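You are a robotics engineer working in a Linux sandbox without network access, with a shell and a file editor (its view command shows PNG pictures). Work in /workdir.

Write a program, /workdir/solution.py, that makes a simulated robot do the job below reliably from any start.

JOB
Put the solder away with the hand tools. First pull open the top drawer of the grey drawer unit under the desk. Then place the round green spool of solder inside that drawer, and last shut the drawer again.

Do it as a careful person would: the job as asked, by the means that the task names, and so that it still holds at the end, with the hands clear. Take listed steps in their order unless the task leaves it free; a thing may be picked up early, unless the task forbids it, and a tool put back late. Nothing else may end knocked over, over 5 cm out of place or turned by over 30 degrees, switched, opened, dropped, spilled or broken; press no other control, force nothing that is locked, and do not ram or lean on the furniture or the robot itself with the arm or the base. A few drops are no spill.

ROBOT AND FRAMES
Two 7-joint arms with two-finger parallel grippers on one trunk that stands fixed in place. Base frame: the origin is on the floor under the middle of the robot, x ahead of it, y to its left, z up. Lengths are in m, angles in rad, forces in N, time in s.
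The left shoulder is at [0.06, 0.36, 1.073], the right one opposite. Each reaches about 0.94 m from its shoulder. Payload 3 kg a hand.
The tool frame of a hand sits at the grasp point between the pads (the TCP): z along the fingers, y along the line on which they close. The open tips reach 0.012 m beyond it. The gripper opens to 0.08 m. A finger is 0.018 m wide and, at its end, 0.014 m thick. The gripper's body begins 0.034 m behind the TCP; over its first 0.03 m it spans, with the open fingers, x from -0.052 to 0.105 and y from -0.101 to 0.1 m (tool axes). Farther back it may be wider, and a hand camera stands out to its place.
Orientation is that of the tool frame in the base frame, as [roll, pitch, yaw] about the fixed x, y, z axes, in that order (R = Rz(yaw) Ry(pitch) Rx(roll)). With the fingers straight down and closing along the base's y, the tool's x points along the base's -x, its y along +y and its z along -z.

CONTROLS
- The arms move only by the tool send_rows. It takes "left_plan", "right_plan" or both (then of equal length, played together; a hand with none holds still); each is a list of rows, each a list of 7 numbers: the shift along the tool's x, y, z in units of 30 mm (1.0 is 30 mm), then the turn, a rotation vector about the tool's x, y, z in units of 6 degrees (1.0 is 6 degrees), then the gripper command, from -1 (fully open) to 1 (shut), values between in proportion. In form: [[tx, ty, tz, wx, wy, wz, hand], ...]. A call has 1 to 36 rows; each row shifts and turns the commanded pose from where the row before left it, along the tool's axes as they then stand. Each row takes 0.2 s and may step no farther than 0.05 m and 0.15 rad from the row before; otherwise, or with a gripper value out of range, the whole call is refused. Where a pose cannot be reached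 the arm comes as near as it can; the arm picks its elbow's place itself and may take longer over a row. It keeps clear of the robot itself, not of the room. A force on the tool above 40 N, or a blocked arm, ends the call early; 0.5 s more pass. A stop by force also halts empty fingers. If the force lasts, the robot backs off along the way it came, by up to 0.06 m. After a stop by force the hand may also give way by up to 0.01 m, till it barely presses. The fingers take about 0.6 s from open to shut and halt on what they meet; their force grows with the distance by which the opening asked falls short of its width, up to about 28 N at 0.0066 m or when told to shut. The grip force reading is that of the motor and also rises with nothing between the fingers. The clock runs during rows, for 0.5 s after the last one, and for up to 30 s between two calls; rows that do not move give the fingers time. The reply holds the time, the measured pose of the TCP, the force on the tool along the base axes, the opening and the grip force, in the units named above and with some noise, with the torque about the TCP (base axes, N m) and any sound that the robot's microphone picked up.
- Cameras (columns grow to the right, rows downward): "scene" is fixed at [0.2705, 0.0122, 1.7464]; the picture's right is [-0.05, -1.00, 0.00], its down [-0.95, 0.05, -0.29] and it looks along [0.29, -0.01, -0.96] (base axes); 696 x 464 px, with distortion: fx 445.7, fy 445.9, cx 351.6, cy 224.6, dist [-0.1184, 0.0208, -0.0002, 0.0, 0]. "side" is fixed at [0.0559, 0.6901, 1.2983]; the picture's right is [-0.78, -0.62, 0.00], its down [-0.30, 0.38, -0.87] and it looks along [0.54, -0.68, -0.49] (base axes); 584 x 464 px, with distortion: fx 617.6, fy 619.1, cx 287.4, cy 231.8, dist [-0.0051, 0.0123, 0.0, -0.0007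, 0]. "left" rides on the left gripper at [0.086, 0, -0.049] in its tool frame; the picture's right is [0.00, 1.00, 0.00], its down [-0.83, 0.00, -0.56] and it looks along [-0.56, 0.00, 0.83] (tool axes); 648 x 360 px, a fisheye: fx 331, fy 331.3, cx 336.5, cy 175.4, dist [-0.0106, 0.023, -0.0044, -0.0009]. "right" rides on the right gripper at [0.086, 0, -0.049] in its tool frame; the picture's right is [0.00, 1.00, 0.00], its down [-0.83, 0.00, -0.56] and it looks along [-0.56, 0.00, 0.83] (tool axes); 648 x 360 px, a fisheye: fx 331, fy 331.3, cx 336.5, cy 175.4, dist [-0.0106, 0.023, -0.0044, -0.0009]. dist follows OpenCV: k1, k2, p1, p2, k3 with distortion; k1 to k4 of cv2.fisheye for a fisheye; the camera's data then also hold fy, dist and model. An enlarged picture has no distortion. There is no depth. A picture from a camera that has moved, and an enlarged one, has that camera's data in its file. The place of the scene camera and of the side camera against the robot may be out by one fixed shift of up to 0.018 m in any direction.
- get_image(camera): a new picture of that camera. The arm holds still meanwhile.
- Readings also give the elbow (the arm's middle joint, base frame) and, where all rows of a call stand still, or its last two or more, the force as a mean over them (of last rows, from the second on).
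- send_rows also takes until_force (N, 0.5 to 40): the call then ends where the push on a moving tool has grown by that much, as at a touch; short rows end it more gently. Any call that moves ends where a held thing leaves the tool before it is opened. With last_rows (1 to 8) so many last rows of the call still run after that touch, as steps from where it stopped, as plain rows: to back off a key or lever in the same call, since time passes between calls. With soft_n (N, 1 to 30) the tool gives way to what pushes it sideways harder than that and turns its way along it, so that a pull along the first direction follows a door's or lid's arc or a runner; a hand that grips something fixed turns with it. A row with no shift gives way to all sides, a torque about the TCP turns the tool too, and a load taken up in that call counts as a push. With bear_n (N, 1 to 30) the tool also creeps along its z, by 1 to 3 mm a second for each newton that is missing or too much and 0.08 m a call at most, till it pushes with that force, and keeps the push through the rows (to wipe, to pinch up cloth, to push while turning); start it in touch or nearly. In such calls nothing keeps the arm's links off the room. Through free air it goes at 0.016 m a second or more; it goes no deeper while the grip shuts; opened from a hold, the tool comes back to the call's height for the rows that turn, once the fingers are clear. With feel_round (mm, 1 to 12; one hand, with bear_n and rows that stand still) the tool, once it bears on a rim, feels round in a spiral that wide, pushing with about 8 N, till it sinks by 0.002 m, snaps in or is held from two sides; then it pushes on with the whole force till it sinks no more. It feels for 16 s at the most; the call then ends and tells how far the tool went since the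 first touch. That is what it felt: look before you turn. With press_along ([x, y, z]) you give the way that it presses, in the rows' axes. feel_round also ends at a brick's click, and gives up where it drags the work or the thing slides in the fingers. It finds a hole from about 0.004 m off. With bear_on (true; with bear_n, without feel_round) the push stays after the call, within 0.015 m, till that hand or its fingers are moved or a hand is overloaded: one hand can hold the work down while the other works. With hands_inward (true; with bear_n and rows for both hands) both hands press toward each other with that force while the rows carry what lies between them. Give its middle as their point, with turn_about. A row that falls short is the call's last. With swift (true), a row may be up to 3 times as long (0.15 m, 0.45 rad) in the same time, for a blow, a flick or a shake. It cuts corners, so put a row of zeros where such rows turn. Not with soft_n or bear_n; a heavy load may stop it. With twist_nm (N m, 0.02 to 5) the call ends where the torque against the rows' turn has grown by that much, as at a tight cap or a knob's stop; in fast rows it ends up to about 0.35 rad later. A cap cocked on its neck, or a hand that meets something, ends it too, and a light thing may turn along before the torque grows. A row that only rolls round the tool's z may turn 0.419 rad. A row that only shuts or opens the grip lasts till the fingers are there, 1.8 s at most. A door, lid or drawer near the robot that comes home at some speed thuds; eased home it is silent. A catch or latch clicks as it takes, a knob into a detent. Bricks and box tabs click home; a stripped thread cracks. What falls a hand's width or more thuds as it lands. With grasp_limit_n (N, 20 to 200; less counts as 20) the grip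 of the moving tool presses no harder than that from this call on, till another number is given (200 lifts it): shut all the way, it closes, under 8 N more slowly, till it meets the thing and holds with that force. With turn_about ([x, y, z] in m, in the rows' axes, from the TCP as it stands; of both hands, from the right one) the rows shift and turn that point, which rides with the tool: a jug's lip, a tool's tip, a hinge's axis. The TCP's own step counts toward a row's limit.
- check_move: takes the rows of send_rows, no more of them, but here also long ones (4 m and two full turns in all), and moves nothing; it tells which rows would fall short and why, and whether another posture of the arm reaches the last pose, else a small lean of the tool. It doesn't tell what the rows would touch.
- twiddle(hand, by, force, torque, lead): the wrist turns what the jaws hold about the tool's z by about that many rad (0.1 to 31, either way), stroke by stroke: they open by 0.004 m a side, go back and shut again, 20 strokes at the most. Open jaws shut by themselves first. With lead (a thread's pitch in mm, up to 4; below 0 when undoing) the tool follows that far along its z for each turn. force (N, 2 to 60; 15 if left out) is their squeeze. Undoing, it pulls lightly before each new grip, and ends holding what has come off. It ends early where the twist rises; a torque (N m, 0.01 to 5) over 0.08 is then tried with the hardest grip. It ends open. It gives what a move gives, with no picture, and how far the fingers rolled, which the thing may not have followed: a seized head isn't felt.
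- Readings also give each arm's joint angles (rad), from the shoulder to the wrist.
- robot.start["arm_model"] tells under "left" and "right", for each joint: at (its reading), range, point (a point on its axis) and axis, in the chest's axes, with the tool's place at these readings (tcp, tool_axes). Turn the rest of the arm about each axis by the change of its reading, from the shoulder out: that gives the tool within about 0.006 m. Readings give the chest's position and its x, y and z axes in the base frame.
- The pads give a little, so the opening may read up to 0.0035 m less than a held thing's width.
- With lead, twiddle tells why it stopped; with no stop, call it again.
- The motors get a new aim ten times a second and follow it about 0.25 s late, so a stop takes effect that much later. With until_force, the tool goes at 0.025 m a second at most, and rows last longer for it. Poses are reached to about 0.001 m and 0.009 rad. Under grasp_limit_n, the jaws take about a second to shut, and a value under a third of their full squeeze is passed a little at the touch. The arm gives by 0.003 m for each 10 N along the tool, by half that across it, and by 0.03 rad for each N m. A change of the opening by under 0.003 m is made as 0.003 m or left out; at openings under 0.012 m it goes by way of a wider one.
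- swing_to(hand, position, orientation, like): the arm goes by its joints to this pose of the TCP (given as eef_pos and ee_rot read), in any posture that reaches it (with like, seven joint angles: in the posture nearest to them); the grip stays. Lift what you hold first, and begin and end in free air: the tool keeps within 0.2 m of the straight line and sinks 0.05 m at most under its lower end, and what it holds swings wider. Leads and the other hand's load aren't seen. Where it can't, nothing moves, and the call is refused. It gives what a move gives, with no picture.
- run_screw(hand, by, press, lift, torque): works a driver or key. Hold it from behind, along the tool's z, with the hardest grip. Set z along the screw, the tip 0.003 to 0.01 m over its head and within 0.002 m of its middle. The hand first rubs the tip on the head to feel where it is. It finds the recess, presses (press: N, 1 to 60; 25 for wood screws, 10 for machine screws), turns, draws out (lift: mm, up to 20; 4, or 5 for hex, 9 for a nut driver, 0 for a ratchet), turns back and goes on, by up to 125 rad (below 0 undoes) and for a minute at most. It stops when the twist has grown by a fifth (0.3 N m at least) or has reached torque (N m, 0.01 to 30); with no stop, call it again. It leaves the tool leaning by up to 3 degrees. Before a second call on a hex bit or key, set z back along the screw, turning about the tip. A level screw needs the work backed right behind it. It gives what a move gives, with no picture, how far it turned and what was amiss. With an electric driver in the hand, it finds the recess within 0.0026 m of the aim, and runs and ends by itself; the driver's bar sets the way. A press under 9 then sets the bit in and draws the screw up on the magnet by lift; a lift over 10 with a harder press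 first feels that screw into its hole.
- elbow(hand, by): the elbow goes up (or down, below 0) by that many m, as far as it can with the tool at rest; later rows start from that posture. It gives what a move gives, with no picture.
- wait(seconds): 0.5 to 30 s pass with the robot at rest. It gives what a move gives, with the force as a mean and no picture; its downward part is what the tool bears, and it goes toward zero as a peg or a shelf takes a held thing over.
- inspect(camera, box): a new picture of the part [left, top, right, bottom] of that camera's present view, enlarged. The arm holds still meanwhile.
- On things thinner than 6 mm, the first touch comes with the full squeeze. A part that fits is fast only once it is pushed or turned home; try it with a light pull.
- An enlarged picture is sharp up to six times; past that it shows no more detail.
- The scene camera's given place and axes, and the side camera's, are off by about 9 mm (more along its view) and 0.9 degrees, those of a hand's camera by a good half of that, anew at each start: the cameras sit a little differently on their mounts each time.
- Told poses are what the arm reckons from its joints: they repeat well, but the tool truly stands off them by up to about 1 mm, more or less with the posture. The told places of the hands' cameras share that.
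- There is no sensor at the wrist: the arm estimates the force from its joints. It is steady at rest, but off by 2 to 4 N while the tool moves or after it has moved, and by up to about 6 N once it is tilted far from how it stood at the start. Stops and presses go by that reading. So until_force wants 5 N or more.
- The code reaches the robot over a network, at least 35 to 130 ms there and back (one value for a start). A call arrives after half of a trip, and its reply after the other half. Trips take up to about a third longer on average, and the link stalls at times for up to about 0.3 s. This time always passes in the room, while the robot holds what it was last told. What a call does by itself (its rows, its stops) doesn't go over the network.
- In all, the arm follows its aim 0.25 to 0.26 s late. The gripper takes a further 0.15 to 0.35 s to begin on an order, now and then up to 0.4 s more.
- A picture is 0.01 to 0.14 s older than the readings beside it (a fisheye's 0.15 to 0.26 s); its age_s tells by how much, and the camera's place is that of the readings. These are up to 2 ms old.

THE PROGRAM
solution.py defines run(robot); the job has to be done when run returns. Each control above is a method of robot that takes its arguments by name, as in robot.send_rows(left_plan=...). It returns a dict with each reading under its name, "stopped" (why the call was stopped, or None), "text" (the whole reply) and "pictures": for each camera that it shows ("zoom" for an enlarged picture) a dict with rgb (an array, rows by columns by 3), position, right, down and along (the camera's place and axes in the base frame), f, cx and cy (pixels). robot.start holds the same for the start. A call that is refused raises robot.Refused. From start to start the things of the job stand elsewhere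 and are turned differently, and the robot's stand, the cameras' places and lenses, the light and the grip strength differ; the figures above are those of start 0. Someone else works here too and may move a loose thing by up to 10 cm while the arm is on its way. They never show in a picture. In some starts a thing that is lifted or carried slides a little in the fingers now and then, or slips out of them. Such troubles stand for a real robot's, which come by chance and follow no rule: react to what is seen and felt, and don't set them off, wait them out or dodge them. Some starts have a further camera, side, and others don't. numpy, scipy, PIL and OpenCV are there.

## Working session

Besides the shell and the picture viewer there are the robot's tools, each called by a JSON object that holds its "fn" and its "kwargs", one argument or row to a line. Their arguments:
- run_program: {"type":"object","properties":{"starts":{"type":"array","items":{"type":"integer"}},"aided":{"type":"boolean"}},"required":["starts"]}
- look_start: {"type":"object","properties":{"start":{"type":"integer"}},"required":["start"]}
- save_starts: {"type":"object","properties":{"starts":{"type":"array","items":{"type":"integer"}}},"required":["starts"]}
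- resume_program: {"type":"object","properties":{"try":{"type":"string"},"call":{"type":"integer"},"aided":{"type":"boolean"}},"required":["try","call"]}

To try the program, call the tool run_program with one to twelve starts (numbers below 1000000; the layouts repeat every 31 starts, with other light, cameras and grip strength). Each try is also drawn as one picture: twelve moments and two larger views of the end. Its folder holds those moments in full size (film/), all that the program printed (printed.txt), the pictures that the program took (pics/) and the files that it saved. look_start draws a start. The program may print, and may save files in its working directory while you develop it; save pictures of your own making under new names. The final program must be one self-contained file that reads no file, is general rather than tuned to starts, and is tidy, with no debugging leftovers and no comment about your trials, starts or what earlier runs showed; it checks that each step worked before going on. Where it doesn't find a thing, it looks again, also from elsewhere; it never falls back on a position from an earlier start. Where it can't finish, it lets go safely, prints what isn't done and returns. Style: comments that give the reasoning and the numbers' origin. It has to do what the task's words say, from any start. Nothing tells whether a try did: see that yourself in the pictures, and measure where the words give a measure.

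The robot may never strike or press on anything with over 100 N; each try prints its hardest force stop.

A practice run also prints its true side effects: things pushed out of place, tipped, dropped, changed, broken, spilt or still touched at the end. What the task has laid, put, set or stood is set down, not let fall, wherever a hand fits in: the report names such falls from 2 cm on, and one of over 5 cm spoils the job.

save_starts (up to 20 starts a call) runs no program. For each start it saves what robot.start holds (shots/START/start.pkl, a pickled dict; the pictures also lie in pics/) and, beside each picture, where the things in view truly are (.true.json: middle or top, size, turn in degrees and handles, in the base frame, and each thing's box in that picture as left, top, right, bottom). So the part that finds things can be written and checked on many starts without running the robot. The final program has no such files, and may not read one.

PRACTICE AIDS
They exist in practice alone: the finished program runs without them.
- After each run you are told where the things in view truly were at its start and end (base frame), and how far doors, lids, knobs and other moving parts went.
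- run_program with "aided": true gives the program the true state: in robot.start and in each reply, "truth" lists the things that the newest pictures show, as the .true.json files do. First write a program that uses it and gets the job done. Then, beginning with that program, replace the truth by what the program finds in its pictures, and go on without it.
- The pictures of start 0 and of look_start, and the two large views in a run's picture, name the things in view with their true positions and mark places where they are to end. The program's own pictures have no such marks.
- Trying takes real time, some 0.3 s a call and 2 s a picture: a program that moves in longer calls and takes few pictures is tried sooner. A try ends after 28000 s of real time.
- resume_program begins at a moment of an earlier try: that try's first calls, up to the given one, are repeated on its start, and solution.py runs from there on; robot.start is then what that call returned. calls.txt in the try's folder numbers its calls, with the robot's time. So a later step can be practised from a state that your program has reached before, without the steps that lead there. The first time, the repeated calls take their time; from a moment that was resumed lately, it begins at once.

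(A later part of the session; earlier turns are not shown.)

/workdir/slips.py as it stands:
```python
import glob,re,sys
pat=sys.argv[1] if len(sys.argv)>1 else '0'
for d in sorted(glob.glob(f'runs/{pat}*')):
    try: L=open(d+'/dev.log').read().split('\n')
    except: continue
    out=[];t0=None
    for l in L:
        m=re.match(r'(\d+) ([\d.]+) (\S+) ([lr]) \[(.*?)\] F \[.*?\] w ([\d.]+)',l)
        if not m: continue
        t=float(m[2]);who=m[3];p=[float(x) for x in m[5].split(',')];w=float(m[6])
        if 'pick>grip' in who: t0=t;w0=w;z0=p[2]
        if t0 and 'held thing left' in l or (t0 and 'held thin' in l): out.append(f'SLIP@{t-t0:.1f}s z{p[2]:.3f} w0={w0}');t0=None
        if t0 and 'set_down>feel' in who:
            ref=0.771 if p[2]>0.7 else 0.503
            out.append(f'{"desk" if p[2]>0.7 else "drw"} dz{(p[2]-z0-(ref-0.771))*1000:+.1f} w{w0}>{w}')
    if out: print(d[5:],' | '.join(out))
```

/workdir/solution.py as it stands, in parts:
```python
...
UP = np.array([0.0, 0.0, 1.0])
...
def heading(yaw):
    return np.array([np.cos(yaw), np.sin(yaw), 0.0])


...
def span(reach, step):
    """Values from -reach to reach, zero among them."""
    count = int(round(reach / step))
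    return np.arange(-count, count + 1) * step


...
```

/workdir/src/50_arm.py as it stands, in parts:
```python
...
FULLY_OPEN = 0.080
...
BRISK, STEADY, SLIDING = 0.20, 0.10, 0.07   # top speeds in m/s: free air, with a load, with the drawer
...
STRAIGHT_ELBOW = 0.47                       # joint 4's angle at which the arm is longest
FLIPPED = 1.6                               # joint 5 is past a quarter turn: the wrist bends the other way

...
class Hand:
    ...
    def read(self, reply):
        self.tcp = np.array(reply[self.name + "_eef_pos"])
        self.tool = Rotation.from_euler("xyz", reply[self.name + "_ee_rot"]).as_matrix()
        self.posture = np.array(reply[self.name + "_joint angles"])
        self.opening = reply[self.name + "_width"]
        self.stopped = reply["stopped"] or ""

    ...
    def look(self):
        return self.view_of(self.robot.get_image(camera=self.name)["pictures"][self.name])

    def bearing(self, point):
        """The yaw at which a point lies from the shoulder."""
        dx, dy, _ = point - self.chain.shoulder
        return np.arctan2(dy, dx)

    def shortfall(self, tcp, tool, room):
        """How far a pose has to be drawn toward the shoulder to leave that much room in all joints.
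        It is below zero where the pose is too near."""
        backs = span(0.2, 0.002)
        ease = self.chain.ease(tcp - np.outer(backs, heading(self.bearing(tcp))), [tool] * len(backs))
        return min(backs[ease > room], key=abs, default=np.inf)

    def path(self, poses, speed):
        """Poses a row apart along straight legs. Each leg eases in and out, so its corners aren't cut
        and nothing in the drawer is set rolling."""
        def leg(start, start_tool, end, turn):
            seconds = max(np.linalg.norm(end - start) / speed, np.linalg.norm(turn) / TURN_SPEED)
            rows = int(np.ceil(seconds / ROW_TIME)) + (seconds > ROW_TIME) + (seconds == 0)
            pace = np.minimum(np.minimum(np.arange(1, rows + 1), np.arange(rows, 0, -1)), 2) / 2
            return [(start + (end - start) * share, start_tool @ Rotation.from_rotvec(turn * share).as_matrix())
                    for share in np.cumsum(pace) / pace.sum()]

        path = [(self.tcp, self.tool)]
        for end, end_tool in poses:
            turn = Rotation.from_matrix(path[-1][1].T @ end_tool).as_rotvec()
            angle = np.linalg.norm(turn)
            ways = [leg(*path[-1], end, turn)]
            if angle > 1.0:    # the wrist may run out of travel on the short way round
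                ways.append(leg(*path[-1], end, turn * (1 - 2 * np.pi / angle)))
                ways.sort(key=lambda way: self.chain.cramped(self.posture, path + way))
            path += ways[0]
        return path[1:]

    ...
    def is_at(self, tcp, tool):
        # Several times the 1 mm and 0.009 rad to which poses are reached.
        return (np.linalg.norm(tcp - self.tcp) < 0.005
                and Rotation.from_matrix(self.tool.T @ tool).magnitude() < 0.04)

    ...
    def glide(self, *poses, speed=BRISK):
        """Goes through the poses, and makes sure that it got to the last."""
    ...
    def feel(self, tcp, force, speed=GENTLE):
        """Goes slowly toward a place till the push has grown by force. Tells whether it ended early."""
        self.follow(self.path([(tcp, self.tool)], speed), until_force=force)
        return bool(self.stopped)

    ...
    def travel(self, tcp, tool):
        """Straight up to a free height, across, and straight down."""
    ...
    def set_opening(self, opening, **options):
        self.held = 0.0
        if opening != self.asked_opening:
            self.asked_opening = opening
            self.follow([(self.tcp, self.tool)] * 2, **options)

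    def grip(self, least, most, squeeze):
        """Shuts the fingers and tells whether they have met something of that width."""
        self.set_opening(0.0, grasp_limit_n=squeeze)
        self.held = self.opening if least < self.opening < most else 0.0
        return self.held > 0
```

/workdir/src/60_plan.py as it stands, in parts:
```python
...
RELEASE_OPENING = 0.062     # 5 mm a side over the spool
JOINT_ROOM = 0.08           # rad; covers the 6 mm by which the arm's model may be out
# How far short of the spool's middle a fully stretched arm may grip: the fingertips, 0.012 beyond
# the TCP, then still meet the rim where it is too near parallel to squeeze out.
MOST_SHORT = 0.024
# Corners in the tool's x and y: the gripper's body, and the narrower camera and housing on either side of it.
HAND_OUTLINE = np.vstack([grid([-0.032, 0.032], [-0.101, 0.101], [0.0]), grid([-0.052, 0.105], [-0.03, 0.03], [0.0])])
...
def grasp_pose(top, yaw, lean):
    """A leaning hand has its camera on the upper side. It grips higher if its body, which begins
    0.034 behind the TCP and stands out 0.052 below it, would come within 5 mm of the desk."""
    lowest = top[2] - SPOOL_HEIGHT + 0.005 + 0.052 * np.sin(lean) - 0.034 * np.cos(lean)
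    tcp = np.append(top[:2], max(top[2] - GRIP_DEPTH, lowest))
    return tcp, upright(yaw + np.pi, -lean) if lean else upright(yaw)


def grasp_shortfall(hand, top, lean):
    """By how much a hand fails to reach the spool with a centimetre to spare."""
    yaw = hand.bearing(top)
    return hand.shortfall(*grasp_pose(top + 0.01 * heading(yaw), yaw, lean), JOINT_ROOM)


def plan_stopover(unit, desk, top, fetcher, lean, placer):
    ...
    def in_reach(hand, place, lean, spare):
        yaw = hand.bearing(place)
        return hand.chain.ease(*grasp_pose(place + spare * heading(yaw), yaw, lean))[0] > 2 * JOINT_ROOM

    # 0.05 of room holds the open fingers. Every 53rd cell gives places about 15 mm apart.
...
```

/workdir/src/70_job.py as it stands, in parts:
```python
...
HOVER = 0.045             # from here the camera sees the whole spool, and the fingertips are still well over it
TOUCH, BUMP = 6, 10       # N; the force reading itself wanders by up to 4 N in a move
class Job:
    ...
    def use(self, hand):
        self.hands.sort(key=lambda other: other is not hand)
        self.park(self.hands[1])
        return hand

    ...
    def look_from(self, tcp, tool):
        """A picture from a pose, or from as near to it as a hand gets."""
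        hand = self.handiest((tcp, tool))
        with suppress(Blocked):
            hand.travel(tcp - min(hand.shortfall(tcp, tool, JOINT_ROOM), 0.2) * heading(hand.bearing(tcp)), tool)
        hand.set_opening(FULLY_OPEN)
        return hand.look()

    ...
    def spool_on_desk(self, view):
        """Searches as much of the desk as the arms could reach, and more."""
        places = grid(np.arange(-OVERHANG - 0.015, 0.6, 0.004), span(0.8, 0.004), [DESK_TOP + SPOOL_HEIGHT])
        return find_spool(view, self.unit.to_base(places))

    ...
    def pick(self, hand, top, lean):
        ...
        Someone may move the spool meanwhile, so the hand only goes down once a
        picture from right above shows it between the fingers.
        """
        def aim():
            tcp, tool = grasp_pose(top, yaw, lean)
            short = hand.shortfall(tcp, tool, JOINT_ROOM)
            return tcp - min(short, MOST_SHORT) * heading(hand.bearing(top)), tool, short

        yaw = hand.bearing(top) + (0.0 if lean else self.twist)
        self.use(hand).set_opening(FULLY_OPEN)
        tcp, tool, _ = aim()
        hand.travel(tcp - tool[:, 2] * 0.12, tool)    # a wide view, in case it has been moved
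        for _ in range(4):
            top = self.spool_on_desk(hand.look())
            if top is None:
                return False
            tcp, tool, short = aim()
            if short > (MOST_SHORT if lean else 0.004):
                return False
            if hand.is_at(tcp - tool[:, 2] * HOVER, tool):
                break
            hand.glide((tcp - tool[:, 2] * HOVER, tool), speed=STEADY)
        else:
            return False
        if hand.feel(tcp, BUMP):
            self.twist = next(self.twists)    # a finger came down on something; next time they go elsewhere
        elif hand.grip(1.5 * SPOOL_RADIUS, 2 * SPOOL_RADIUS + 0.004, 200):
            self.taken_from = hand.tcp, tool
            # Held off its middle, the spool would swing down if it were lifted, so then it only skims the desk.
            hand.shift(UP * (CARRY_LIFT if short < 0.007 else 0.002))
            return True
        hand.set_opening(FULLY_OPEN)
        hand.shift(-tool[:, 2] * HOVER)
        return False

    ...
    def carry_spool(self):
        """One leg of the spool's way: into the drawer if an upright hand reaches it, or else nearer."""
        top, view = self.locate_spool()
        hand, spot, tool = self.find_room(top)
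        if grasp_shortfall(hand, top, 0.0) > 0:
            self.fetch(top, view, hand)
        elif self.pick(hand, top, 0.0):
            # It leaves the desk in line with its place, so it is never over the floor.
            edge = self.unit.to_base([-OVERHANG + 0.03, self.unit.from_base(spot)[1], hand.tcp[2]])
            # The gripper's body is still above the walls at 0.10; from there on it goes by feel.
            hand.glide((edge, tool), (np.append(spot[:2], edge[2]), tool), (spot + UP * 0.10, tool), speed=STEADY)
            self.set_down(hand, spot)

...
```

```bash
cd /workdir && grep -v "get_image\|set_opening\|before_handle" runs/013_start5/dev.log | cut -c1-190 | sed 's/stow_spool>//; s/carry_spool>/c>/; s/q \[[^]]*\]//' | cut -c1-170; grep "40 N" runs/013_start5/dev.log | cut -c1-100
```

```text
key (np.float64(0.77), np.float64(-0.12))
1 5.0 open_drawer>locate_unit>look_from>handiest>use>park>travel>glide l [0.3994, 0.4318, 1.0205] F [-0.2, 0.3, 1.1] w 0.08   
2 8.0 open_drawer>locate_unit>look_from>travel>glide r [0.4744, -0.04, 0.8294] F [-0.9, 1.3, 0.6] w 0.08   
4 11.3 open_drawer>locate_unit>look_from>travel>glide r [0.3831, -0.3218, 1.0007] F [-1.2, 0.3, -1.3] w 0.08   
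6 16.2 open_drawer>locate_unit>look_from>travel>glide r [0.4731, -0.0398, 0.8298] F [-2.5, -0.7, -0.3] w 0.08   
8 20.1 open_drawer>locate_unit>look_from>handiest>use>park>travel>glide r [0.4, -0.4326, 1.0209] F [-1.1, 1.6, -0.1] w 0.08   
9 22.7 open_drawer>locate_unit>look_from>travel>glide l [0.3827, 0.3224, 0.9994] F [0.7, 1.1, 0.6] w 0.08   
11 27.5 open_drawer>locate_unit>look_from>handiest>use>park>travel>glide l [0.4001, 0.4319, 1.0201] F [1.0, -0.6, 1.0] w 0.08   
12 31.1 open_drawer>locate_unit>look_from>travel>glide r [0.4761, -0.0403, 0.8289] F [-1.1, -1.0, 0.0] w 0.08   
19 45.6 open_drawer>pull_handle>glide r [0.6915, -0.0297, 0.546] F [-2.4, -1.6, 0.3] w 0.0365   
20 48.0 open_drawer>pull_handle>feel r [0.7206, -0.0284, 0.546] F [-3.9, -1.1, 1.3] w 0.0365   
22 53.5 open_drawer>pull_handle>glide r [0.5623, -0.028, 0.5463] F [5.9, 2.2, 0.7] w 0.0118   
27 65.9 open_drawer>see_drawer>look_into_drawer>look_from>travel>glide r [0.6004, -0.0284, 0.8295] F [-1.5, 0.6, -0.5] w 0.0357   
  ## measure_pull 0.15800000000000008
31 74.3 open_drawer>slide_drawer>travel>glide r [0.6428, -0.0275, 0.6444] F [-0.9, 0.6, 2.1] w 0.0   
32 77.1 open_drawer>slide_drawer>feel r [0.6432, -0.0284, 0.6059] F [-0.7, -0.5, 0.6] w 0.0   
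33 79.0 open_drawer>slide_drawer>glide r [0.6235, -0.029, 0.6065] F [3.4, -1.5, -0.8] w 0.0   
34 82.8 open_drawer>slide_drawer>glide r [0.4137, -0.0265, 0.606] F [4.5, 0.0, -1.1] w 0.0   
35 83.7 open_drawer>slide_drawer>glide r [0.4311, -0.0275, 0.6054] F [-2.0, 0.9, 0.3] w 0.0   
36 86.9 open_drawer>see_drawer>look_into_drawer>look_from>travel>glide r [0.4601, -0.0271, 0.7801] F [-1.2, 0.0, 1.1] w 0.0   
  ## measure_pull 0.3720000000000003
  ## green 0.0
39 92.0 c>locate_spool>look_from>travel>glide r [0.72, -0.0784, 0.9494] F [-2.1, -0.6, 0.9] w 0.08   
41 94.9 c>locate_spool>look_from>travel>glide r [0.7199, -0.2793, 0.9504] F [-0.3, -0.1, 0.3] w 0.08   
  ## find_spool [ 0.7692 -0.1236  0.776 ]
  ## plan_set_down ('right', array([ 0.5465, -0.0818,  0.503 ]))
43 97.8 c>pick>travel>glide r [0.7685, -0.1231, 0.8905] F [-1.9, -0.2, -0.6] w 0.08   
45 101.3 see_drawer>look_into_drawer>look_from>travel>glide r [0.459, -0.027, 0.7804] F [-0.1, 0.1, -0.1] w 0.08   
  ## measure_pull 0.3720000000000003
  ## green 0.0
47 104.8 c>locate_spool>look_from>travel>glide r [0.7209, -0.0782, 0.9497] F [-1.4, -0.5, -0.6] w 0.08   
49 107.5 c>locate_spool>look_from>travel>glide r [0.7189, -0.2794, 0.9487] F [-0.6, 1.3, -0.7] w 0.08   
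  ## find_spool [ 0.769  -0.1233  0.776 ]
  ## plan_set_down ('right', array([ 0.5465, -0.0838,  0.503 ]))
51 110.6 c>pick>travel>glide r [0.7692, -0.123, 0.8918] F [-1.3, -1.1, -0.6] w 0.08   
  ## find_spool [ 0.77   -0.1224  0.776 ]
53 112.5 c>pick>glide r [0.7706, -0.1222, 0.8168] F [-1.6, -0.9, 1.4] w 0.08   
  ## find_spool [ 0.7706 -0.1217  0.776 ]
55 116.1 c>pick>feel r [0.7705, -0.1225, 0.7703] F [-1.9, 0.1, 1.8] w 0.08   
57 119.1 c>pick>shift>glide r [0.7699, -0.1225, 0.7951] F [-0.2, -0.3, -3.9] w 0.051   
58 125.3 c>glide r [0.5464, -0.1242, 0.6031] F [-1.5, -0.4, -1.9] w 0.051   
59 128.9 c>set_down>feel r [0.5465, -0.1235, 0.5522] F [-1.6, 0.3, -1.9] w 0.051  stopped in row 15 (right hand): the force 
60 130.0 c>set_down>feel r [0.5476, -0.1245, 0.5511] F [-1.6, -0.2, -1.7] w 0.051  stopped in row 3 (right hand): the force 
  !! Blocked the spool didn't come to stand
61 133.8 put_back>travel>glide r [0.7714, -0.1218, 0.7964] F [-1.1, -0.7, -3.6] w 0.051   
62 136.2 put_back>set_down>feel r [0.7701, -0.1215, 0.7702] F [-0.5, -0.9, 1.6] w 0.051  stopped in row 10 (right hand): the force on t
64 138.9 put_back>set_down>shift>glide r [0.7697, -0.1222, 0.815] F [-1.2, -0.2, -0.8] w 0.062   
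65 142.4 see_drawer>look_into_drawer>look_from>travel>glide r [0.4585, -0.0276, 0.7798] F [-2.5, 0.0, 1.0] w 0.062   
  ## measure_pull 0.3720000000000003
  ## green 0.0
68 147.2 c>locate_spool>look_from>travel>glide r [0.7202, -0.0787, 0.9504] F [-1.7, -0.5, -0.3] w 0.08   
  ## find_spool [ 0.769  -0.1239  0.776 ]
  ## plan_set_down ('right', array([ 0.5465, -0.0838,  0.503 ]))
70 149.7 c>pick>travel>glide r [0.7691, -0.1243, 0.8911] F [-1.0, -0.4, 0.6] w 0.08   
  ## find_spool [ 0.7698 -0.1236  0.776 ]
72 151.6 c>pick>glide r [0.7694, -0.1235, 0.8156] F [-1.6, -0.5, 0.6] w 0.08   
  ## find_spool [ 0.7694 -0.1231  0.776 ]
74 155.2 c>pick>feel r [0.7699, -0.1241, 0.7709] F [-1.7, 1.0, 0.4] w 0.08   
76 158.4 c>pick>shift>glide r [0.7697, -0.1234, 0.7959] F [-1.1, 0.3, -1.9] w 0.0506   
77 164.6 c>glide r [0.5466, -0.0844, 0.6033] F [-0.2, -0.2, -0.1] w 0.0506   
78 170.6 c>set_down>feel r [0.5467, -0.0834, 0.5034] F [-1.7, -1.1, -1.5] w 0.0506  stopped in row 28 (right hand): the forc
80 173.3 c>set_down>shift>glide r [0.5469, -0.0839, 0.5485] F [-2.6, -0.9, -1.5] w 0.0616   
81 177.2 see_drawer>look_into_drawer>look_from>travel>glide r [0.4587, -0.0272, 0.7796] F [-3.1, -0.4, 1.6] w 0.0616   
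  ## measure_pull 0.3710000000000003
  ## green 27.356895
85 183.7 shut_drawer>slide_drawer>travel>glide r [0.3623, -0.0272, 0.6446] F [-2.6, -0.3, 2.5] w 0.0   
86 186.5 shut_drawer>slide_drawer>feel r [0.3626, -0.0277, 0.6055] F [-1.5, -0.6, 2.0] w 0.0   
87 188.4 shut_drawer>slide_drawer>glide r [0.3814, -0.0266, 0.6055] F [-6.5, -0.3, -0.5] w 0.0   
88 192.8 shut_drawer>slide_drawer>glide r [0.6297, -0.029, 0.6055] F [-6.8, 1.3, -1.4] w 0.0   
89 193.7 shut_drawer>slide_drawer>glide r [0.6151, -0.0285, 0.6071] F [-1.0, -0.5, 1.0] w 0.0   
90 196.9 shut_drawer>see_drawer>look_into_drawer>look_from>travel>glide r [0.6392, -0.0281, 0.8303] F [-1.3, 0.7, -0.7] w 0.0   
  ## measure_pull 0.11900000000000005
98 210.5 shut_drawer>push_handle>glide r [0.5715, -0.0304, 0.5546] F [-2.0, -0.5, 0.3] w 0.0   
99 212.4 shut_drawer>push_handle>glide r [0.59, -0.031, 0.5545] F [-7.0, -2.2, 0.2] w 0.0   
100 214.6 shut_drawer>push_handle>glide r [0.6872, -0.0309, 0.5563] F [-3.9, -2.0, -1.0] w 0.0   
101 217.6 shut_drawer>push_handle>feel r [0.7033, -0.0302, 0.5557] F [-2.5, -1.1, 0.0] w 0.0  stopped in row 12 (right hand): the force on the 
105 229.3 shut_drawer>see_drawer>look_at_fronts>travel>glide r [0.4771, -0.0398, 0.8291] F [-0.9, -0.5, 1.7] w 0.0   
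  ## measure_ajar 0.0004999999999999952
108 234.8 clear_hands>park>travel>glide r [0.4005, -0.4326, 1.0195] F [-1.4, 1.4, -1.3] w 0.0798   
  ## Done: the spool is in the top drawer, and the drawer is shut.
60 130.0 stow_spool>carry_spool>set_down>feel r [0.5476, -0.1245, 0.5511] F [-1.6, -0.2, -1.7] w 0.0
```

```bash
cd /workdir && cat src/*.py dev.py > solution.py
```

```text
(no output)
```

{"fn": "run_program", "kwargs": {
  "starts": [118,119,120,121,122,123,124,125,126,127,128,129]
}}

```text
start 118: the program ran to its end; ended at 199 s after 89 calls; force stops 0; side effects: none; picture: runs/014_start118/film.png
truly, at the start (base frame, m): top drawer unit drawer middle [0.905, -0.08, 0.523], slid to 0.0 (shut 0.0, open 0.415); solder spool middle [0.9, -0.225, 0.763], turned 150.0 degrees
truly, at the end (base frame, m): top drawer unit drawer middle [0.905, -0.08, 0.523], slid to -0.0 (shut 0.0, open 0.415); solder spool middle [0.916, -0.135, 0.495], turned 125.0 degrees
truly, parts that move: top drawer unit drawer slides from 0 (shut) to 415 (open) mm: 0 at the start, 0 to 372.3 on the way, -0 at the end; second drawer unit drawer slides from 0 (shut) to 415 (open) mm: 0 at the start, 0 to 0 on the way, 0 at the end; third drawer unit drawer slides from 0 (shut) to 415 (open) mm: 0 at the start, 0 to 0 on the way, 0 at the end; thrust stand throttle turns from 0 (shut) to 180 (open) degrees: 0 at the start, 0 to 0 on the way, 0 at the end
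Done: the spool is in the top drawer, and the drawer is shut.

start 119: the program ran to its end; ended at 168 s after 71 calls; force stops 0; side effects: none; picture: runs/014_start119/film.png
truly, at the start (base frame, m): top drawer unit drawer middle [0.855, 0.02, 0.523], slid to 0.0 (shut 0.0, open 0.415); solder spool middle [0.701, -0.16, 0.763], turned 5.0 degrees
truly, at the end (base frame, m): top drawer unit drawer middle [0.855, 0.02, 0.523], slid to -0.0 (shut 0.0, open 0.415); solder spool middle [0.868, -0.032, 0.495], turned -22.0 degrees
truly, parts that move: top drawer unit drawer slides from 0 (shut) to 415 (open) mm: 0 at the start, 0 to 371.5 on the way, -0 at the end; second drawer unit drawer slides from 0 (shut) to 415 (open) mm: 0 at the start, 0 to 0 on the way, 0 at the end; third drawer unit drawer slides from 0 (shut) to 415 (open) mm: 0 at the start, 0 to 0 on the way, 0 at the end
Done: the spool is in the top drawer, and the drawer is shut.

start 120: the program ran to its end; ended at 163 s after 69 calls; force stops 0; side effects: none; picture: runs/014_start120/film.png
truly, at the start (base frame, m): top drawer unit drawer middle [0.905, -0.08, 0.523], slid to 0.0 (shut 0.0, open 0.415); solder spool middle [0.809, -0.328, 0.763], turned -175.0 degrees
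truly, at the end (base frame, m): top drawer unit drawer middle [0.905, -0.08, 0.523], slid to -0.0 (shut 0.0, open 0.415); solder spool middle [0.922, -0.133, 0.495], turned 173.0 degrees
truly, parts that move: top drawer unit drawer slides from 0 (shut) to 415 (open) mm: 0 at the start, 0 to 371.5 on the way, -0 at the end; second drawer unit drawer slides from 0 (shut) to 415 (open) mm: 0 at the start, 0 to 0 on the way, 0 at the end; third drawer unit drawer slides from 0 (shut) to 415 (open) mm: 0 at the start, 0 to 0 on the way, 0 at the end
Done: the spool is in the top drawer, and the drawer is shut.

start 121: the program ran to its end; ended at 183 s after 87 calls; force stops 0; side effects: none; picture: runs/014_start121/film.png
truly, at the start (base frame, m): top drawer unit drawer middle [0.905, -0.08, 0.523], slid to 0.0 (shut 0.0, open 0.415); solder spool middle [0.773, -0.292, 0.763], turned -129.0 degrees
truly, at the end (base frame, m): top drawer unit drawer middle [0.905, -0.08, 0.523], slid to -0.0 (shut 0.0, open 0.415); solder spool middle [0.915, -0.132, 0.495], turned -158.0 degrees
truly, parts that move: top drawer unit drawer slides from 0 (shut) to 415 (open) mm: 0 at the start, 0 to 372.5 on the way, -0 at the end; second drawer unit drawer slides from 0 (shut) to 415 (open) mm: 0 at the start, 0 to 0 on the way, 0 at the end; third drawer unit drawer slides from 0 (shut) to 415 (open) mm: 0 at the start, 0 to 0 on the way, 0 at the end; thrust stand throttle turns from 0 (shut) to 180 (open) degrees: 0 at the start, 0 to 0 on the way, 0 at the end
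Done: the spool is in the top drawer, and the drawer is shut.

start 122: the program ran to its end; ended at 165 s after 69 calls; force stops 0; side effects: none; picture: runs/014_start122/film.png
truly, at the start (base frame, m): top drawer unit drawer middle [0.855, -0.08, 0.523], slid to 0.0 (shut 0.0, open 0.415); solder spool middle [0.72, -0.354, 0.763], turned -26.0 degrees
truly, at the end (base frame, m): top drawer unit drawer middle [0.855, -0.08, 0.523], slid to -0.0 (shut 0.0, open 0.415); solder spool middle [0.873, -0.131, 0.495], turned -37.0 degrees
truly, parts that move: top drawer unit drawer slides from 0 (shut) to 415 (open) mm: 0 at the start, 0 to 373.6 on the way, -0 at the end; second drawer unit drawer slides from 0 (shut) to 415 (open) mm: 0 at the start, 0 to 0 on the way, 0 at the end; third drawer unit drawer slides from 0 (shut) to 415 (open) mm: 0 at the start, 0 to 0 on the way, 0 at the end
Done: the spool is in the top drawer, and the drawer is shut.

start 123: the program ran to its end; ended at 161 s after 73 calls; force stops 0; side effects: none; picture: runs/014_start123/film.png
truly, at the start (base frame, m): top drawer unit drawer middle [0.855, -0.03, 0.523], slid to 0.0 (shut 0.0, open 0.415); solder spool middle [0.7, -0.211, 0.763], turned -95.0 degrees; blue pack minus lead middle [0.971, 0.224, 0.761]; flight pack middle [0.986, 0.135, 0.768], turned 94.0 degrees; blue pack plug middle [0.955, 0.282, 0.754], turned 24.0 degrees; blue pack plus lead middle [0.978, 0.225, 0.761]
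truly, at the end (base frame, m): top drawer unit drawer middle [0.855, -0.03, 0.523], slid to -0.0 (shut 0.0, open 0.415); solder spool middle [0.862, -0.08, 0.495], turned -121.0 degrees
truly, parts that move: top drawer unit drawer slides from 0 (shut) to 415 (open) mm: 0 at the start, 0 to 370.6 on the way, -0 at the end; second drawer unit drawer slides from 0 (shut) to 415 (open) mm: 0 at the start, 0 to 0 on the way, 0 at the end; third drawer unit drawer slides from 0 (shut) to 415 (open) mm: 0 at the start, 0 to 0 on the way, 0 at the end
Done: the spool is in the top drawer, and the drawer is shut.

start 124: the program ran to its end; ended at 316 s after 145 calls; force stops 0; side effects: none; picture: runs/014_start124/film.png
truly, at the start (base frame, m): top drawer unit drawer middle [0.905, -0.03, 0.523], slid to 0.0 (shut 0.0, open 0.415); solder spool middle [0.822, 0.005, 0.763], turned -99.0 degrees; blue pack plug middle [1.005, 0.282, 0.754], turned 24.0 degrees; blue pack minus lead middle [1.021, 0.224, 0.761]; blue pack plus lead middle [1.028, 0.226, 0.761]
truly, at the end (base frame, m): top drawer unit drawer middle [0.905, -0.03, 0.523], slid to -0.0 (shut 0.0, open 0.415); solder spool middle [0.916, -0.078, 0.495], turned -129.0 degrees
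truly, parts that move: top drawer unit drawer slides from 0 (shut) to 415 (open) mm: 0 at the start, 0 to 371 on the way, -0 at the end; second drawer unit drawer slides from 0 (shut) to 415 (open) mm: 0 at the start, 0 to 0 on the way, 0 at the end; third drawer unit drawer slides from 0 (shut) to 415 (open) mm: 0 at the start, 0 to 0 on the way, 0 at the end
Done: the spool is in the top drawer, and the drawer is shut.

start 125: the program ran to its end; ended at 214 s after 95 calls; force stops 0; side effects: none; picture: runs/014_start125/film.png
truly, at the start (base frame, m): top drawer unit drawer middle [0.905, -0.03, 0.523], slid to 0.0 (shut 0.0, open 0.415); solder spool middle [0.753, -0.069, 0.763], turned -121.0 degrees; blue pack plug middle [1.005, 0.282, 0.754], turned 24.0 degrees; blue pack minus lead middle [1.021, 0.223, 0.761]; blue pack plus lead middle [1.028, 0.225, 0.761]; orange pack plus lead middle [1.008, 0.384, 0.761]; orange pack minus lead middle [1.015, 0.386, 0.761]; flight pack middle [1.036, 0.135, 0.768], turned 94.0 degrees; orange pack plug middle [1.041, 0.333, 0.754], turned -139.0 degrees
truly, at the end (base frame, m): top drawer unit drawer middle [0.905, -0.03, 0.523], slid to -0.0 (shut 0.0, open 0.415); solder spool middle [0.912, -0.082, 0.495], turned -151.0 degrees
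truly, parts that move: top drawer unit drawer slides from 0 (shut) to 415 (open) mm: 0 at the start, 0 to 371.2 on the way, -0 at the end; second drawer unit drawer slides from 0 (shut) to 415 (open) mm: 0 at the start, 0 to 0 on the way, 0 at the end; third drawer unit drawer slides from 0 (shut) to 415 (open) mm: 0 at the start, 0 to 0 on the way, 0 at the end
Done: the spool is in the top drawer, and the drawer is shut.

start 126: the program ran to its end; ended at 262 s after 109 calls; force stops 1, the hardest at 40 N; side effects: none; picture: runs/014_start126/film.png
truly, at the start (base frame, m): top drawer unit drawer middle [0.905, 0.02, 0.523], slid to 0.0 (shut 0.0, open 0.415); solder spool middle [0.819, -0.216, 0.763], turned -146.0 degrees
truly, at the end (base frame, m): top drawer unit drawer middle [0.905, 0.02, 0.523], slid to -0.0 (shut 0.0, open 0.415); solder spool middle [0.916, -0.033, 0.495], turned 179.0 degrees
truly, parts that move: top drawer unit drawer slides from 0 (shut) to 415 (open) mm: 0 at the start, 0 to 372.6 on the way, -0 at the end; second drawer unit drawer slides from 0 (shut) to 415 (open) mm: 0 at the start, 0 to 0 on the way, 0 at the end; third drawer unit drawer slides from 0 (shut) to 415 (open) mm: 0 at the start, 0 to 0 on the way, 0 at the end; thrust stand throttle turns from 0 (shut) to 180 (open) degrees: 0 at the start, 0 to 0 on the way, 0 at the end
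Done: the spool is in the top drawer, and the drawer is shut.

start 127: the program ran to its end; ended at 222 s after 95 calls; force stops 0; side effects: none; picture: runs/014_start127/film.png
truly, at the start (base frame, m): top drawer unit drawer middle [0.855, 0.02, 0.523], slid to 0.0 (shut 0.0, open 0.415); solder spool middle [0.813, 0.038, 0.763], turned -161.0 degrees; green pack plug middle [0.936, -0.177, 0.754], turned 132.0 degrees; blue pack plug middle [0.955, 0.332, 0.754], turned 24.0 degrees; green pack plus lead middle [0.965, -0.128, 0.761]; orange pack plus lead middle [0.958, 0.434, 0.761]; green pack minus lead middle [0.972, -0.13, 0.761]; orange pack minus lead middle [0.965, 0.436, 0.761]; blue pack minus lead middle [0.971, 0.274, 0.761]; blue pack plus lead middle [0.978, 0.275, 0.761]
truly, at the end (base frame, m): top drawer unit drawer middle [0.855, 0.02, 0.523], slid to -0.0 (shut 0.0, open 0.415); solder spool middle [0.867, -0.035, 0.495], turned -157.0 degrees
truly, parts that move: top drawer unit drawer slides from 0 (shut) to 415 (open) mm: 0 at the start, 0 to 369.6 on the way, -0 at the end; second drawer unit drawer slides from 0 (shut) to 415 (open) mm: 0 at the start, 0 to 0 on the way, 0 at the end; third drawer unit drawer slides from 0 (shut) to 415 (open) mm: 0 at the start, 0 to 0 on the way, 0 at the end; charger mode dial turns from 0 (shut) to 90 (open) degrees: 0 at the start, 0 to 0 on the way, 0 at the end
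Done: the spool is in the top drawer, and the drawer is shut.

start 128: the program ran to its end; ended at 173 s after 71 calls; force stops 0; side effects: none; picture: runs/014_start128/film.png
truly, at the start (base frame, m): top drawer unit drawer middle [0.905, 0.02, 0.523], slid to 0.0 (shut 0.0, open 0.415); solder spool middle [0.76, -0.093, 0.763], turned 145.0 degrees
truly, at the end (base frame, m): top drawer unit drawer middle [0.905, 0.02, 0.523], slid to -0.0 (shut 0.0, open 0.415); solder spool middle [0.918, -0.031, 0.495], turned 107.0 degrees
truly, parts that move: top drawer unit drawer slides from 0 (shut) to 415 (open) mm: 0 at the start, 0 to 371.7 on the way, -0 at the end; second drawer unit drawer slides from 0 (shut) to 415 (open) mm: 0 at the start, 0 to 0 on the way, 0 at the end; third drawer unit drawer slides from 0 (shut) to 415 (open) mm: 0 at the start, 0 to 0 on the way, 0 at the end
Done: the spool is in the top drawer, and the drawer is shut.

start 129: the program ran to its end; ended at 186 s after 83 calls; force stops 0; side effects: none; picture: runs/014_start129/film.png
truly, at the start (base frame, m): top drawer unit drawer middle [0.905, -0.03, 0.523], slid to 0.0 (shut 0.0, open 0.415); solder spool middle [0.769, -0.122, 0.763], turned -83.0 degrees
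truly, at the end (base frame, m): top drawer unit drawer middle [0.905, -0.03, 0.523], slid to -0.0 (shut 0.0, open 0.415); solder spool middle [0.913, -0.085, 0.495], turned -124.0 degrees
truly, parts that move: top drawer unit drawer slides from 0 (shut) to 415 (open) mm: 0 at the start, 0 to 371.9 on the way, -0 at the end; second drawer unit drawer slides from 0 (shut) to 415 (open) mm: 0 at the start, 0 to 0 on the way, 0 at the end; third drawer unit drawer slides from 0 (shut) to 415 (open) mm: 0 at the start, 0 to 0 on the way, 0 at the end
Done: the spool is in the top drawer, and the drawer is shut.
```

```bash
cd /workdir; python3 slips.py 014; grep -H "40 N\|!!" runs/014_*/dev.log | cut -c1-200 | sed 's/runs.014_//; s/dev.log//'; cat > flow.sh <<'E'
#!/bin/sh
grep -v "get_image\|set_opening\|before_handle\|measure_pull\|## green\|see_drawer" $1/dev.log | sed 's/stow_spool>//; s/carry_spool>/c>/; s/q \[[^]]*\]//' | cut -c1-150 | sed -n '/c>/,/shut_drawer/p'
E
chmod +x flow.sh; ./flow.sh runs/014_start124 | grep -v "locate_spool"
```

```text
014_start118 desk dz+0.2 w0.0509>0.0509 | drw dz+3.6 w0.0507>0.0505
014_start119 drw dz+0.4 w0.0512>0.0512
014_start120 drw dz+0.7 w0.0508>0.0508
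014_start121 SLIP@3.5s z0.795 w0=0.0508 | drw dz+0.6 w0.0509>0.0509
014_start122 drw dz+0.7 w0.0506>0.0506
014_start123 drw dz+0.8 w0.051>0.051
014_start124 SLIP@1.5s z0.796 w0=0.0508 | desk dz+2.3 w0.0508>0.0507 | desk dz-0.1 w0.0505>0.0505 | SLIP@2.7s z0.796 w0=0.0505 | SLIP@2.6s z0.798 w0=0.0508 | drw dz+0.7 w0.0505>0.0505
014_start125 desk dz+0.1 w0.0508>0.0508 | drw dz+0.4 w0.0513>0.0513
014_start126 SLIP@3.1s z0.796 w0=0.0511 | desk dz+0.2 w0.0507>0.0507 | drw dz+3.2 w0.0503>0.0503
014_start127 desk dz+0.5 w0.051>0.051 | drw dz+0.5 w0.0508>0.0508
014_start128 drw dz+3.7 w0.0508>0.0505
014_start129 SLIP@2.8s z0.796 w0=0.0507 | drw dz+0.4 w0.0507>0.0507
start121/:  !! Dropped the right hand lost its hold
start124/:  !! Dropped the left hand lost its hold
start124/:  !! Blocked the left hand fell short of its aim (out of reach)
start124/:  !! Dropped the left hand lost its hold
start124/:  !! Dropped the left hand lost its hold
start126/:  !! Dropped the right hand lost its hold
start126/:102 245.3 shut_drawer>push_handle>feel l [0.703, 0.0232, 0.5551] F [2.2, 0.6, -3.0] w 0.0 q [0.52, 1.48, 0.03, 1.14, -2.31, 0.66, 1.11] stopped in row 12 (left hand): the for
start129/:  !! Dropped the right hand lost its hold
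  ## find_spool [0.822  0.0046 0.776 ]
  ## plan_set_down ('left', array([ 0.5455, -0.0821,  0.503 ]))
  ## plan_stopover [0.7781 0.0715 0.776 ]
31 76.5 c>fetch>pick>use>park>travel>glide r [0.4006, -0.4338, 1.0171] F [1.3, -1.6, 1.8] w 0.0801   
32 84.1 c>fetch>pick>travel>glide l [0.7765, 0.0267, 0.8798] F [3.7, 1.2, -1.5] w 0.0801   
  ## find_spool [0.8216 0.0048 0.776 ]
34 86.2 c>fetch>pick>glide l [0.8044, 0.0123, 0.8119] F [2.4, 2.3, -0.5] w 0.0801   
  ## find_spool [0.821  0.0046 0.776 ]
36 89.8 c>fetch>pick>feel l [0.8214, 0.0047, 0.7713] F [3.2, 0.7, -2.5] w 0.0801   
38 93.2 c>fetch>pick>shift>glide l [0.8214, 0.0051, 0.7965] F [-0.4, -0.1, -1.5] w 0.0408  stopped in row 3 (left hand): the held thing left the tool;
39 94.3 c>fetch>pick>shift>glide>confirm_hold r [0.4005, -0.4333, 1.0174] F [0.9, -1.2, 2.3] w 0.0801   
  !! Dropped the left hand lost its hold
  ## find_spool [0.8185 0.0019 0.776 ]
  ## plan_set_down ('left', array([ 0.5435, -0.0821,  0.503 ]))
  ## plan_stopover [0.7701 0.0716 0.776 ]
45 117.3 c>fetch>pick>travel>glide l [0.7732, 0.0238, 0.8796] F [3.1, 1.4, -1.8] w 0.0801   
  ## find_spool [0.8199 0.0019 0.776 ]
47 119.3 c>fetch>pick>glide l [0.8023, 0.0098, 0.812] F [1.3, 0.0, -0.3] w 0.0801   
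  ## find_spool [0.8189 0.0018 0.776 ]
49 122.9 c>fetch>pick>feel l [0.8195, 0.0009, 0.7712] F [3.0, 1.0, -2.0] w 0.0801   
51 125.9 c>fetch>pick>shift>glide l [0.8197, 0.001, 0.796] F [1.4, 0.7, -5.2] w 0.0508   
52 127.7 c>fetch>glide l [0.7702, 0.0722, 0.7965] F [2.3, -0.3, -1.9] w 0.0508   
53 130.2 c>fetch>set_down>feel l [0.7709, 0.0717, 0.7737] F [1.3, 0.5, -1.7] w 0.0507  stopped in row 10 (left hand): the force on the tool changed by
55 133.0 c>fetch>set_down>shift>glide l [0.7525, 0.0793, 0.8139] F [1.9, -0.3, -0.4] w 0.0617   
  ## find_spool [0.7703 0.0733 0.776 ]
  ## plan_set_down ('left', array([ 0.5425, -0.0821,  0.503 ]))
61 148.6 c>pick>travel>glide l [0.7714, 0.0733, 0.891] F [1.9, -1.4, -0.6] w 0.0797   
  ## find_spool [0.7696 0.0748 0.776 ]
63 150.6 c>pick>glide l [0.7693, 0.0748, 0.8164] F [1.1, 0.3, 0.8] w 0.0797   
  ## find_spool [0.7707 0.0727 0.776 ]
65 154.2 c>pick>feel l [0.771, 0.0723, 0.7715] F [0.0, 0.3, 0.1] w 0.0797   
67 157.4 c>pick>shift>glide l [0.7706, 0.0719, 0.7957] F [1.4, 0.0, -1.4] w 0.0505   
68 159.8 c>glide l [0.7386, -0.0735, 0.7959] F [1.4, -1.7, -0.8] w 0.0505   ['left hand out of reach, approached as far as the arm can: row 9 (row 9: 
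  !! Blocked the left hand fell short of its aim (out of reach)
69 162.0 put_back>travel>glide l [0.7708, 0.0718, 0.7985] F [1.4, 0.0, -1.1] w 0.0505   
70 164.6 put_back>set_down>feel l [0.7724, 0.0711, 0.7719] F [1.2, 0.3, -0.1] w 0.0505  stopped in row 10 (left hand): the force on the tool changed b
72 167.3 put_back>set_down>shift>glide l [0.7718, 0.0713, 0.8164] F [2.9, -0.3, -0.1] w 0.0615   
  ## find_spool [0.7705 0.0726 0.776 ]
  ## plan_set_down ('left', array([ 0.5425, -0.0821,  0.503 ]))
78 178.6 c>pick>travel>glide l [0.7714, 0.0723, 0.8912] F [1.0, 0.4, 1.0] w 0.0796   
  ## find_spool [0.771  0.0727 0.776 ]
80 180.6 c>pick>glide l [0.7708, 0.0723, 0.8156] F [1.1, 0.1, 0.0] w 0.0796   
  ## find_spool [0.7709 0.0721 0.776 ]
82 184.3 c>pick>feel l [0.7707, 0.0723, 0.7718] F [2.1, -2.2, 0.6] w 0.0796   
84 187.3 c>pick>shift>glide l [0.7704, 0.0725, 0.7961] F [3.1, -1.5, 0.8] w 0.0505   
85 188.9 c>glide l [0.7502, -0.0205, 0.7962] F [3.4, 0.1, -0.9] w 0.0367  stopped in row 6 (left hand): the held thing left the tool; the commanded po
86 190.1 c>glide>confirm_hold r [0.4003, -0.4331, 1.0175] F [-0.4, 0.5, 0.4] w 0.0801   
  !! Dropped the left hand lost its hold
  ## find_spool [0.759  0.0202 0.776 ]
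  ## plan_set_down ('left', array([ 0.5445, -0.0821,  0.503 ]))
92 201.3 c>pick>travel>glide l [0.76, 0.0201, 0.8907] F [0.8, -0.4, 0.8] w 0.0799   
  ## find_spool [0.7595 0.0209 0.776 ]
94 203.3 c>pick>glide l [0.7592, 0.0209, 0.816] F [2.5, -0.5, 0.9] w 0.0799   
  ## find_spool [0.7591 0.0202 0.776 ]
96 206.9 c>pick>feel l [0.7594, 0.0194, 0.7722] F [1.0, 0.0, -1.1] w 0.0799   
98 209.9 c>pick>shift>glide l [0.7593, 0.0197, 0.796] F [1.4, -0.3, -0.5] w 0.0508   
99 211.4 c>glide l [0.7428, -0.0552, 0.798] F [0.1, 0.6, -0.1] w 0.0218  stopped in row 5 (left hand): the held thing left the tool; the commanded pos
100 212.6 c>glide>confirm_hold r [0.4003, -0.4331, 1.0175] F [1.0, 0.8, 0.6] w 0.0801   
  !! Dropped the left hand lost its hold
  ## find_spool [ 0.749 -0.018  0.776]
  ## plan_set_down ('right', array([ 0.5426, -0.0781,  0.503 ]))
106 225.9 c>pick>use>park>travel>glide l [0.3996, 0.4311, 1.0202] F [1.3, 0.1, -1.4] w 0.0799   
107 230.1 c>pick>travel>glide r [0.7482, -0.0165, 0.8904] F [-0.1, -0.6, -0.7] w 0.0801   
  ## find_spool [ 0.7502 -0.018   0.776 ]
109 231.9 c>pick>glide r [0.7497, -0.0179, 0.816] F [-1.1, -0.6, 1.5] w 0.0801   
  ## find_spool [ 0.7497 -0.0172  0.776 ]
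111 235.4 c>pick>feel r [0.75, -0.0184, 0.7705] F [0.5, -0.7, 1.1] w 0.0801   
113 238.7 c>pick>shift>glide r [0.75, -0.0178, 0.7954] F [-0.6, -0.2, -0.8] w 0.0505   
114 245.1 c>glide r [0.5436, -0.0778, 0.6025] F [-0.1, -0.3, 0.1] w 0.0505   
115 251.2 c>set_down>feel r [0.544, -0.0774, 0.5033] F [0.5, -0.4, 1.1] w 0.0505  stopped in row 28 (right hand): the force on the tool changed by as 
117 254.0 c>set_down>shift>glide r [0.5439, -0.0779, 0.5479] F [-1.1, -1.5, 0.4] w 0.0626   
122 264.3 shut_drawer>slide_drawer>travel>glide r [0.3621, -0.0237, 0.6445] F [-1.0, -0.9, 1.2] w 0.0   
```

```bash
cd /workdir && python3 - <<'E'
def sub(path, old, new, count=1):
    s=open(path).read()
    assert s.count(old)>=1, (path, old)
    open(path,'w').write(s.replace(old,new,count))
sub('src/60_plan.py','''JOINT_ROOM = 0.08           # rad; covers the 6 mm by which the arm's model may be out
''','')
sub('src/60_plan.py','yaw, lean), JOINT_ROOM)\n','yaw, lean))\n')
p='src/50_arm.py'
sub(p,'''FLIPPED = 1.6 ''','''JOINT_ROOM = 0.08                           # rad to spare in each joint, as the arm's model is a little out
FLIPPED = 1.6 ''')
s=open(p).read()
a=s.index('    def shortfall('); b=s.index('    def path(')
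s=s[:a]+'''    def shortfall(self, tcp, tool):
        """How far a pose has to be drawn toward the shoulder to be in reach; below zero if it is too near."""
        backs = span(0.2, 0.002)
        ease = self.chain.ease(tcp - np.outer(backs, heading(self.bearing(tcp))), [tool] * len(backs))
        return min(backs[ease > JOINT_ROOM], key=abs, default=np.inf)

    def drawn_in(self, tcp, tool, most=0.2):
        """The pose itself if it is in reach, or else the nearest on its bearing that is."""
        return tcp - min(self.shortfall(tcp, tool), most) * heading(self.bearing(tcp)), tool

'''+s[b:]
open(p,'w').write(s)
p='src/70_job.py'
sub(p,'''            hand.travel(tcp - min(hand.shortfall(tcp, tool, JOINT_ROOM), 0.2) * heading(hand.bearing(tcp)), tool)
''','''            hand.travel(*hand.drawn_in(tcp, tool))
''')
s=open(p).read()
a=s.index('        def aim():'); b=s.index('        if hand.feel(tcp, BUMP):')
s=s[:a]+'''        yaw = hand.bearing(top) + (0.0 if lean else self.twist)
        self.use(hand).set_opening(FULLY_OPEN)
        tcp, tool = hand.drawn_in(*grasp_pose(top, yaw, lean))
        hand.travel(tcp - tool[:, 2] * 0.12, tool)    # a wide view, in case it has been moved
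        for _ in range(4):
            top = self.spool_on_desk(hand.look())
            if top is None:
                return False
            tcp, tool = hand.drawn_in(*grasp_pose(top, yaw, lean))
            short = np.linalg.norm((top - tcp)[:2])
            if short > (MOST_SHORT if lean else CENTRED):
                return False
            if hand.is_at(tcp - tool[:, 2] * HOVER, tool):
                break
            hand.glide((tcp - tool[:, 2] * HOVER, tool), speed=STEADY)
        else:
            return False
'''+s[b:]
s=s.replace('CARRY_LIFT if short < 0.007 else 0.002','CARRY_LIFT if short < CENTRED else 0.002')
s=s.replace('''            hand.glide((edge, tool), (np.append(spot[:2], edge[2]), tool), (spot + UP * 0.10, tool), speed=STEADY)
''','''            hand.glide(hand.drawn_in(edge, tool), (np.append(spot[:2], edge[2]), tool), (spot + UP * 0.10, tool),
                       speed=STEADY)
''')
open(p,'w').write(s)
sub('src/50_arm.py','''    def drawn_in(self, tcp, tool, most=0.2):''','''    def drawn_in(self, tcp, tool):''')
sub('src/50_arm.py','''min(self.shortfall(tcp, tool), most)''','''min(self.shortfall(tcp, tool), 0.2)''')
sub('src/60_plan.py','''# How far short of the spool's middle a fully stretched arm may grip: the fingertips, 0.012 beyond
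# the TCP, then still meet the rim where it is too near parallel to squeeze out.
MOST_SHORT = 0.024
''','''CENTRED = 0.005             # off the spool's middle by less than this, the pads' flats still meet its full width
# How far short of the middle a fully stretched arm may grip. The pads' far corners, 0.012 beyond the TCP,
# then meet the rim under 30 degrees from its widest, where rubber still holds.
MOST_SHORT = 0.025
''')
E
grep -n "shortfall" src/*.py; cat src/*.py dev.py > solution.py; python3 -c "import solution"; rm -f dev.log
```

```text
src/50_arm.py:125:    def shortfall(self, tcp, tool):
src/50_arm.py:133:        return tcp - min(self.shortfall(tcp, tool), 0.2) * heading(self.bearing(tcp)), tool
src/60_plan.py:103:def grasp_shortfall(hand, top, lean):
src/60_plan.py:106:    return hand.shortfall(*grasp_pose(top + 0.01 * heading(yaw), yaw, lean))
src/70_job.py:291:        options = [(max(grasp_shortfall(hand, top, lean), 0.0), lean, hand is not placer, hand)
src/70_job.py:308:        if grasp_shortfall(hand, top, 0.0) > 0:
```

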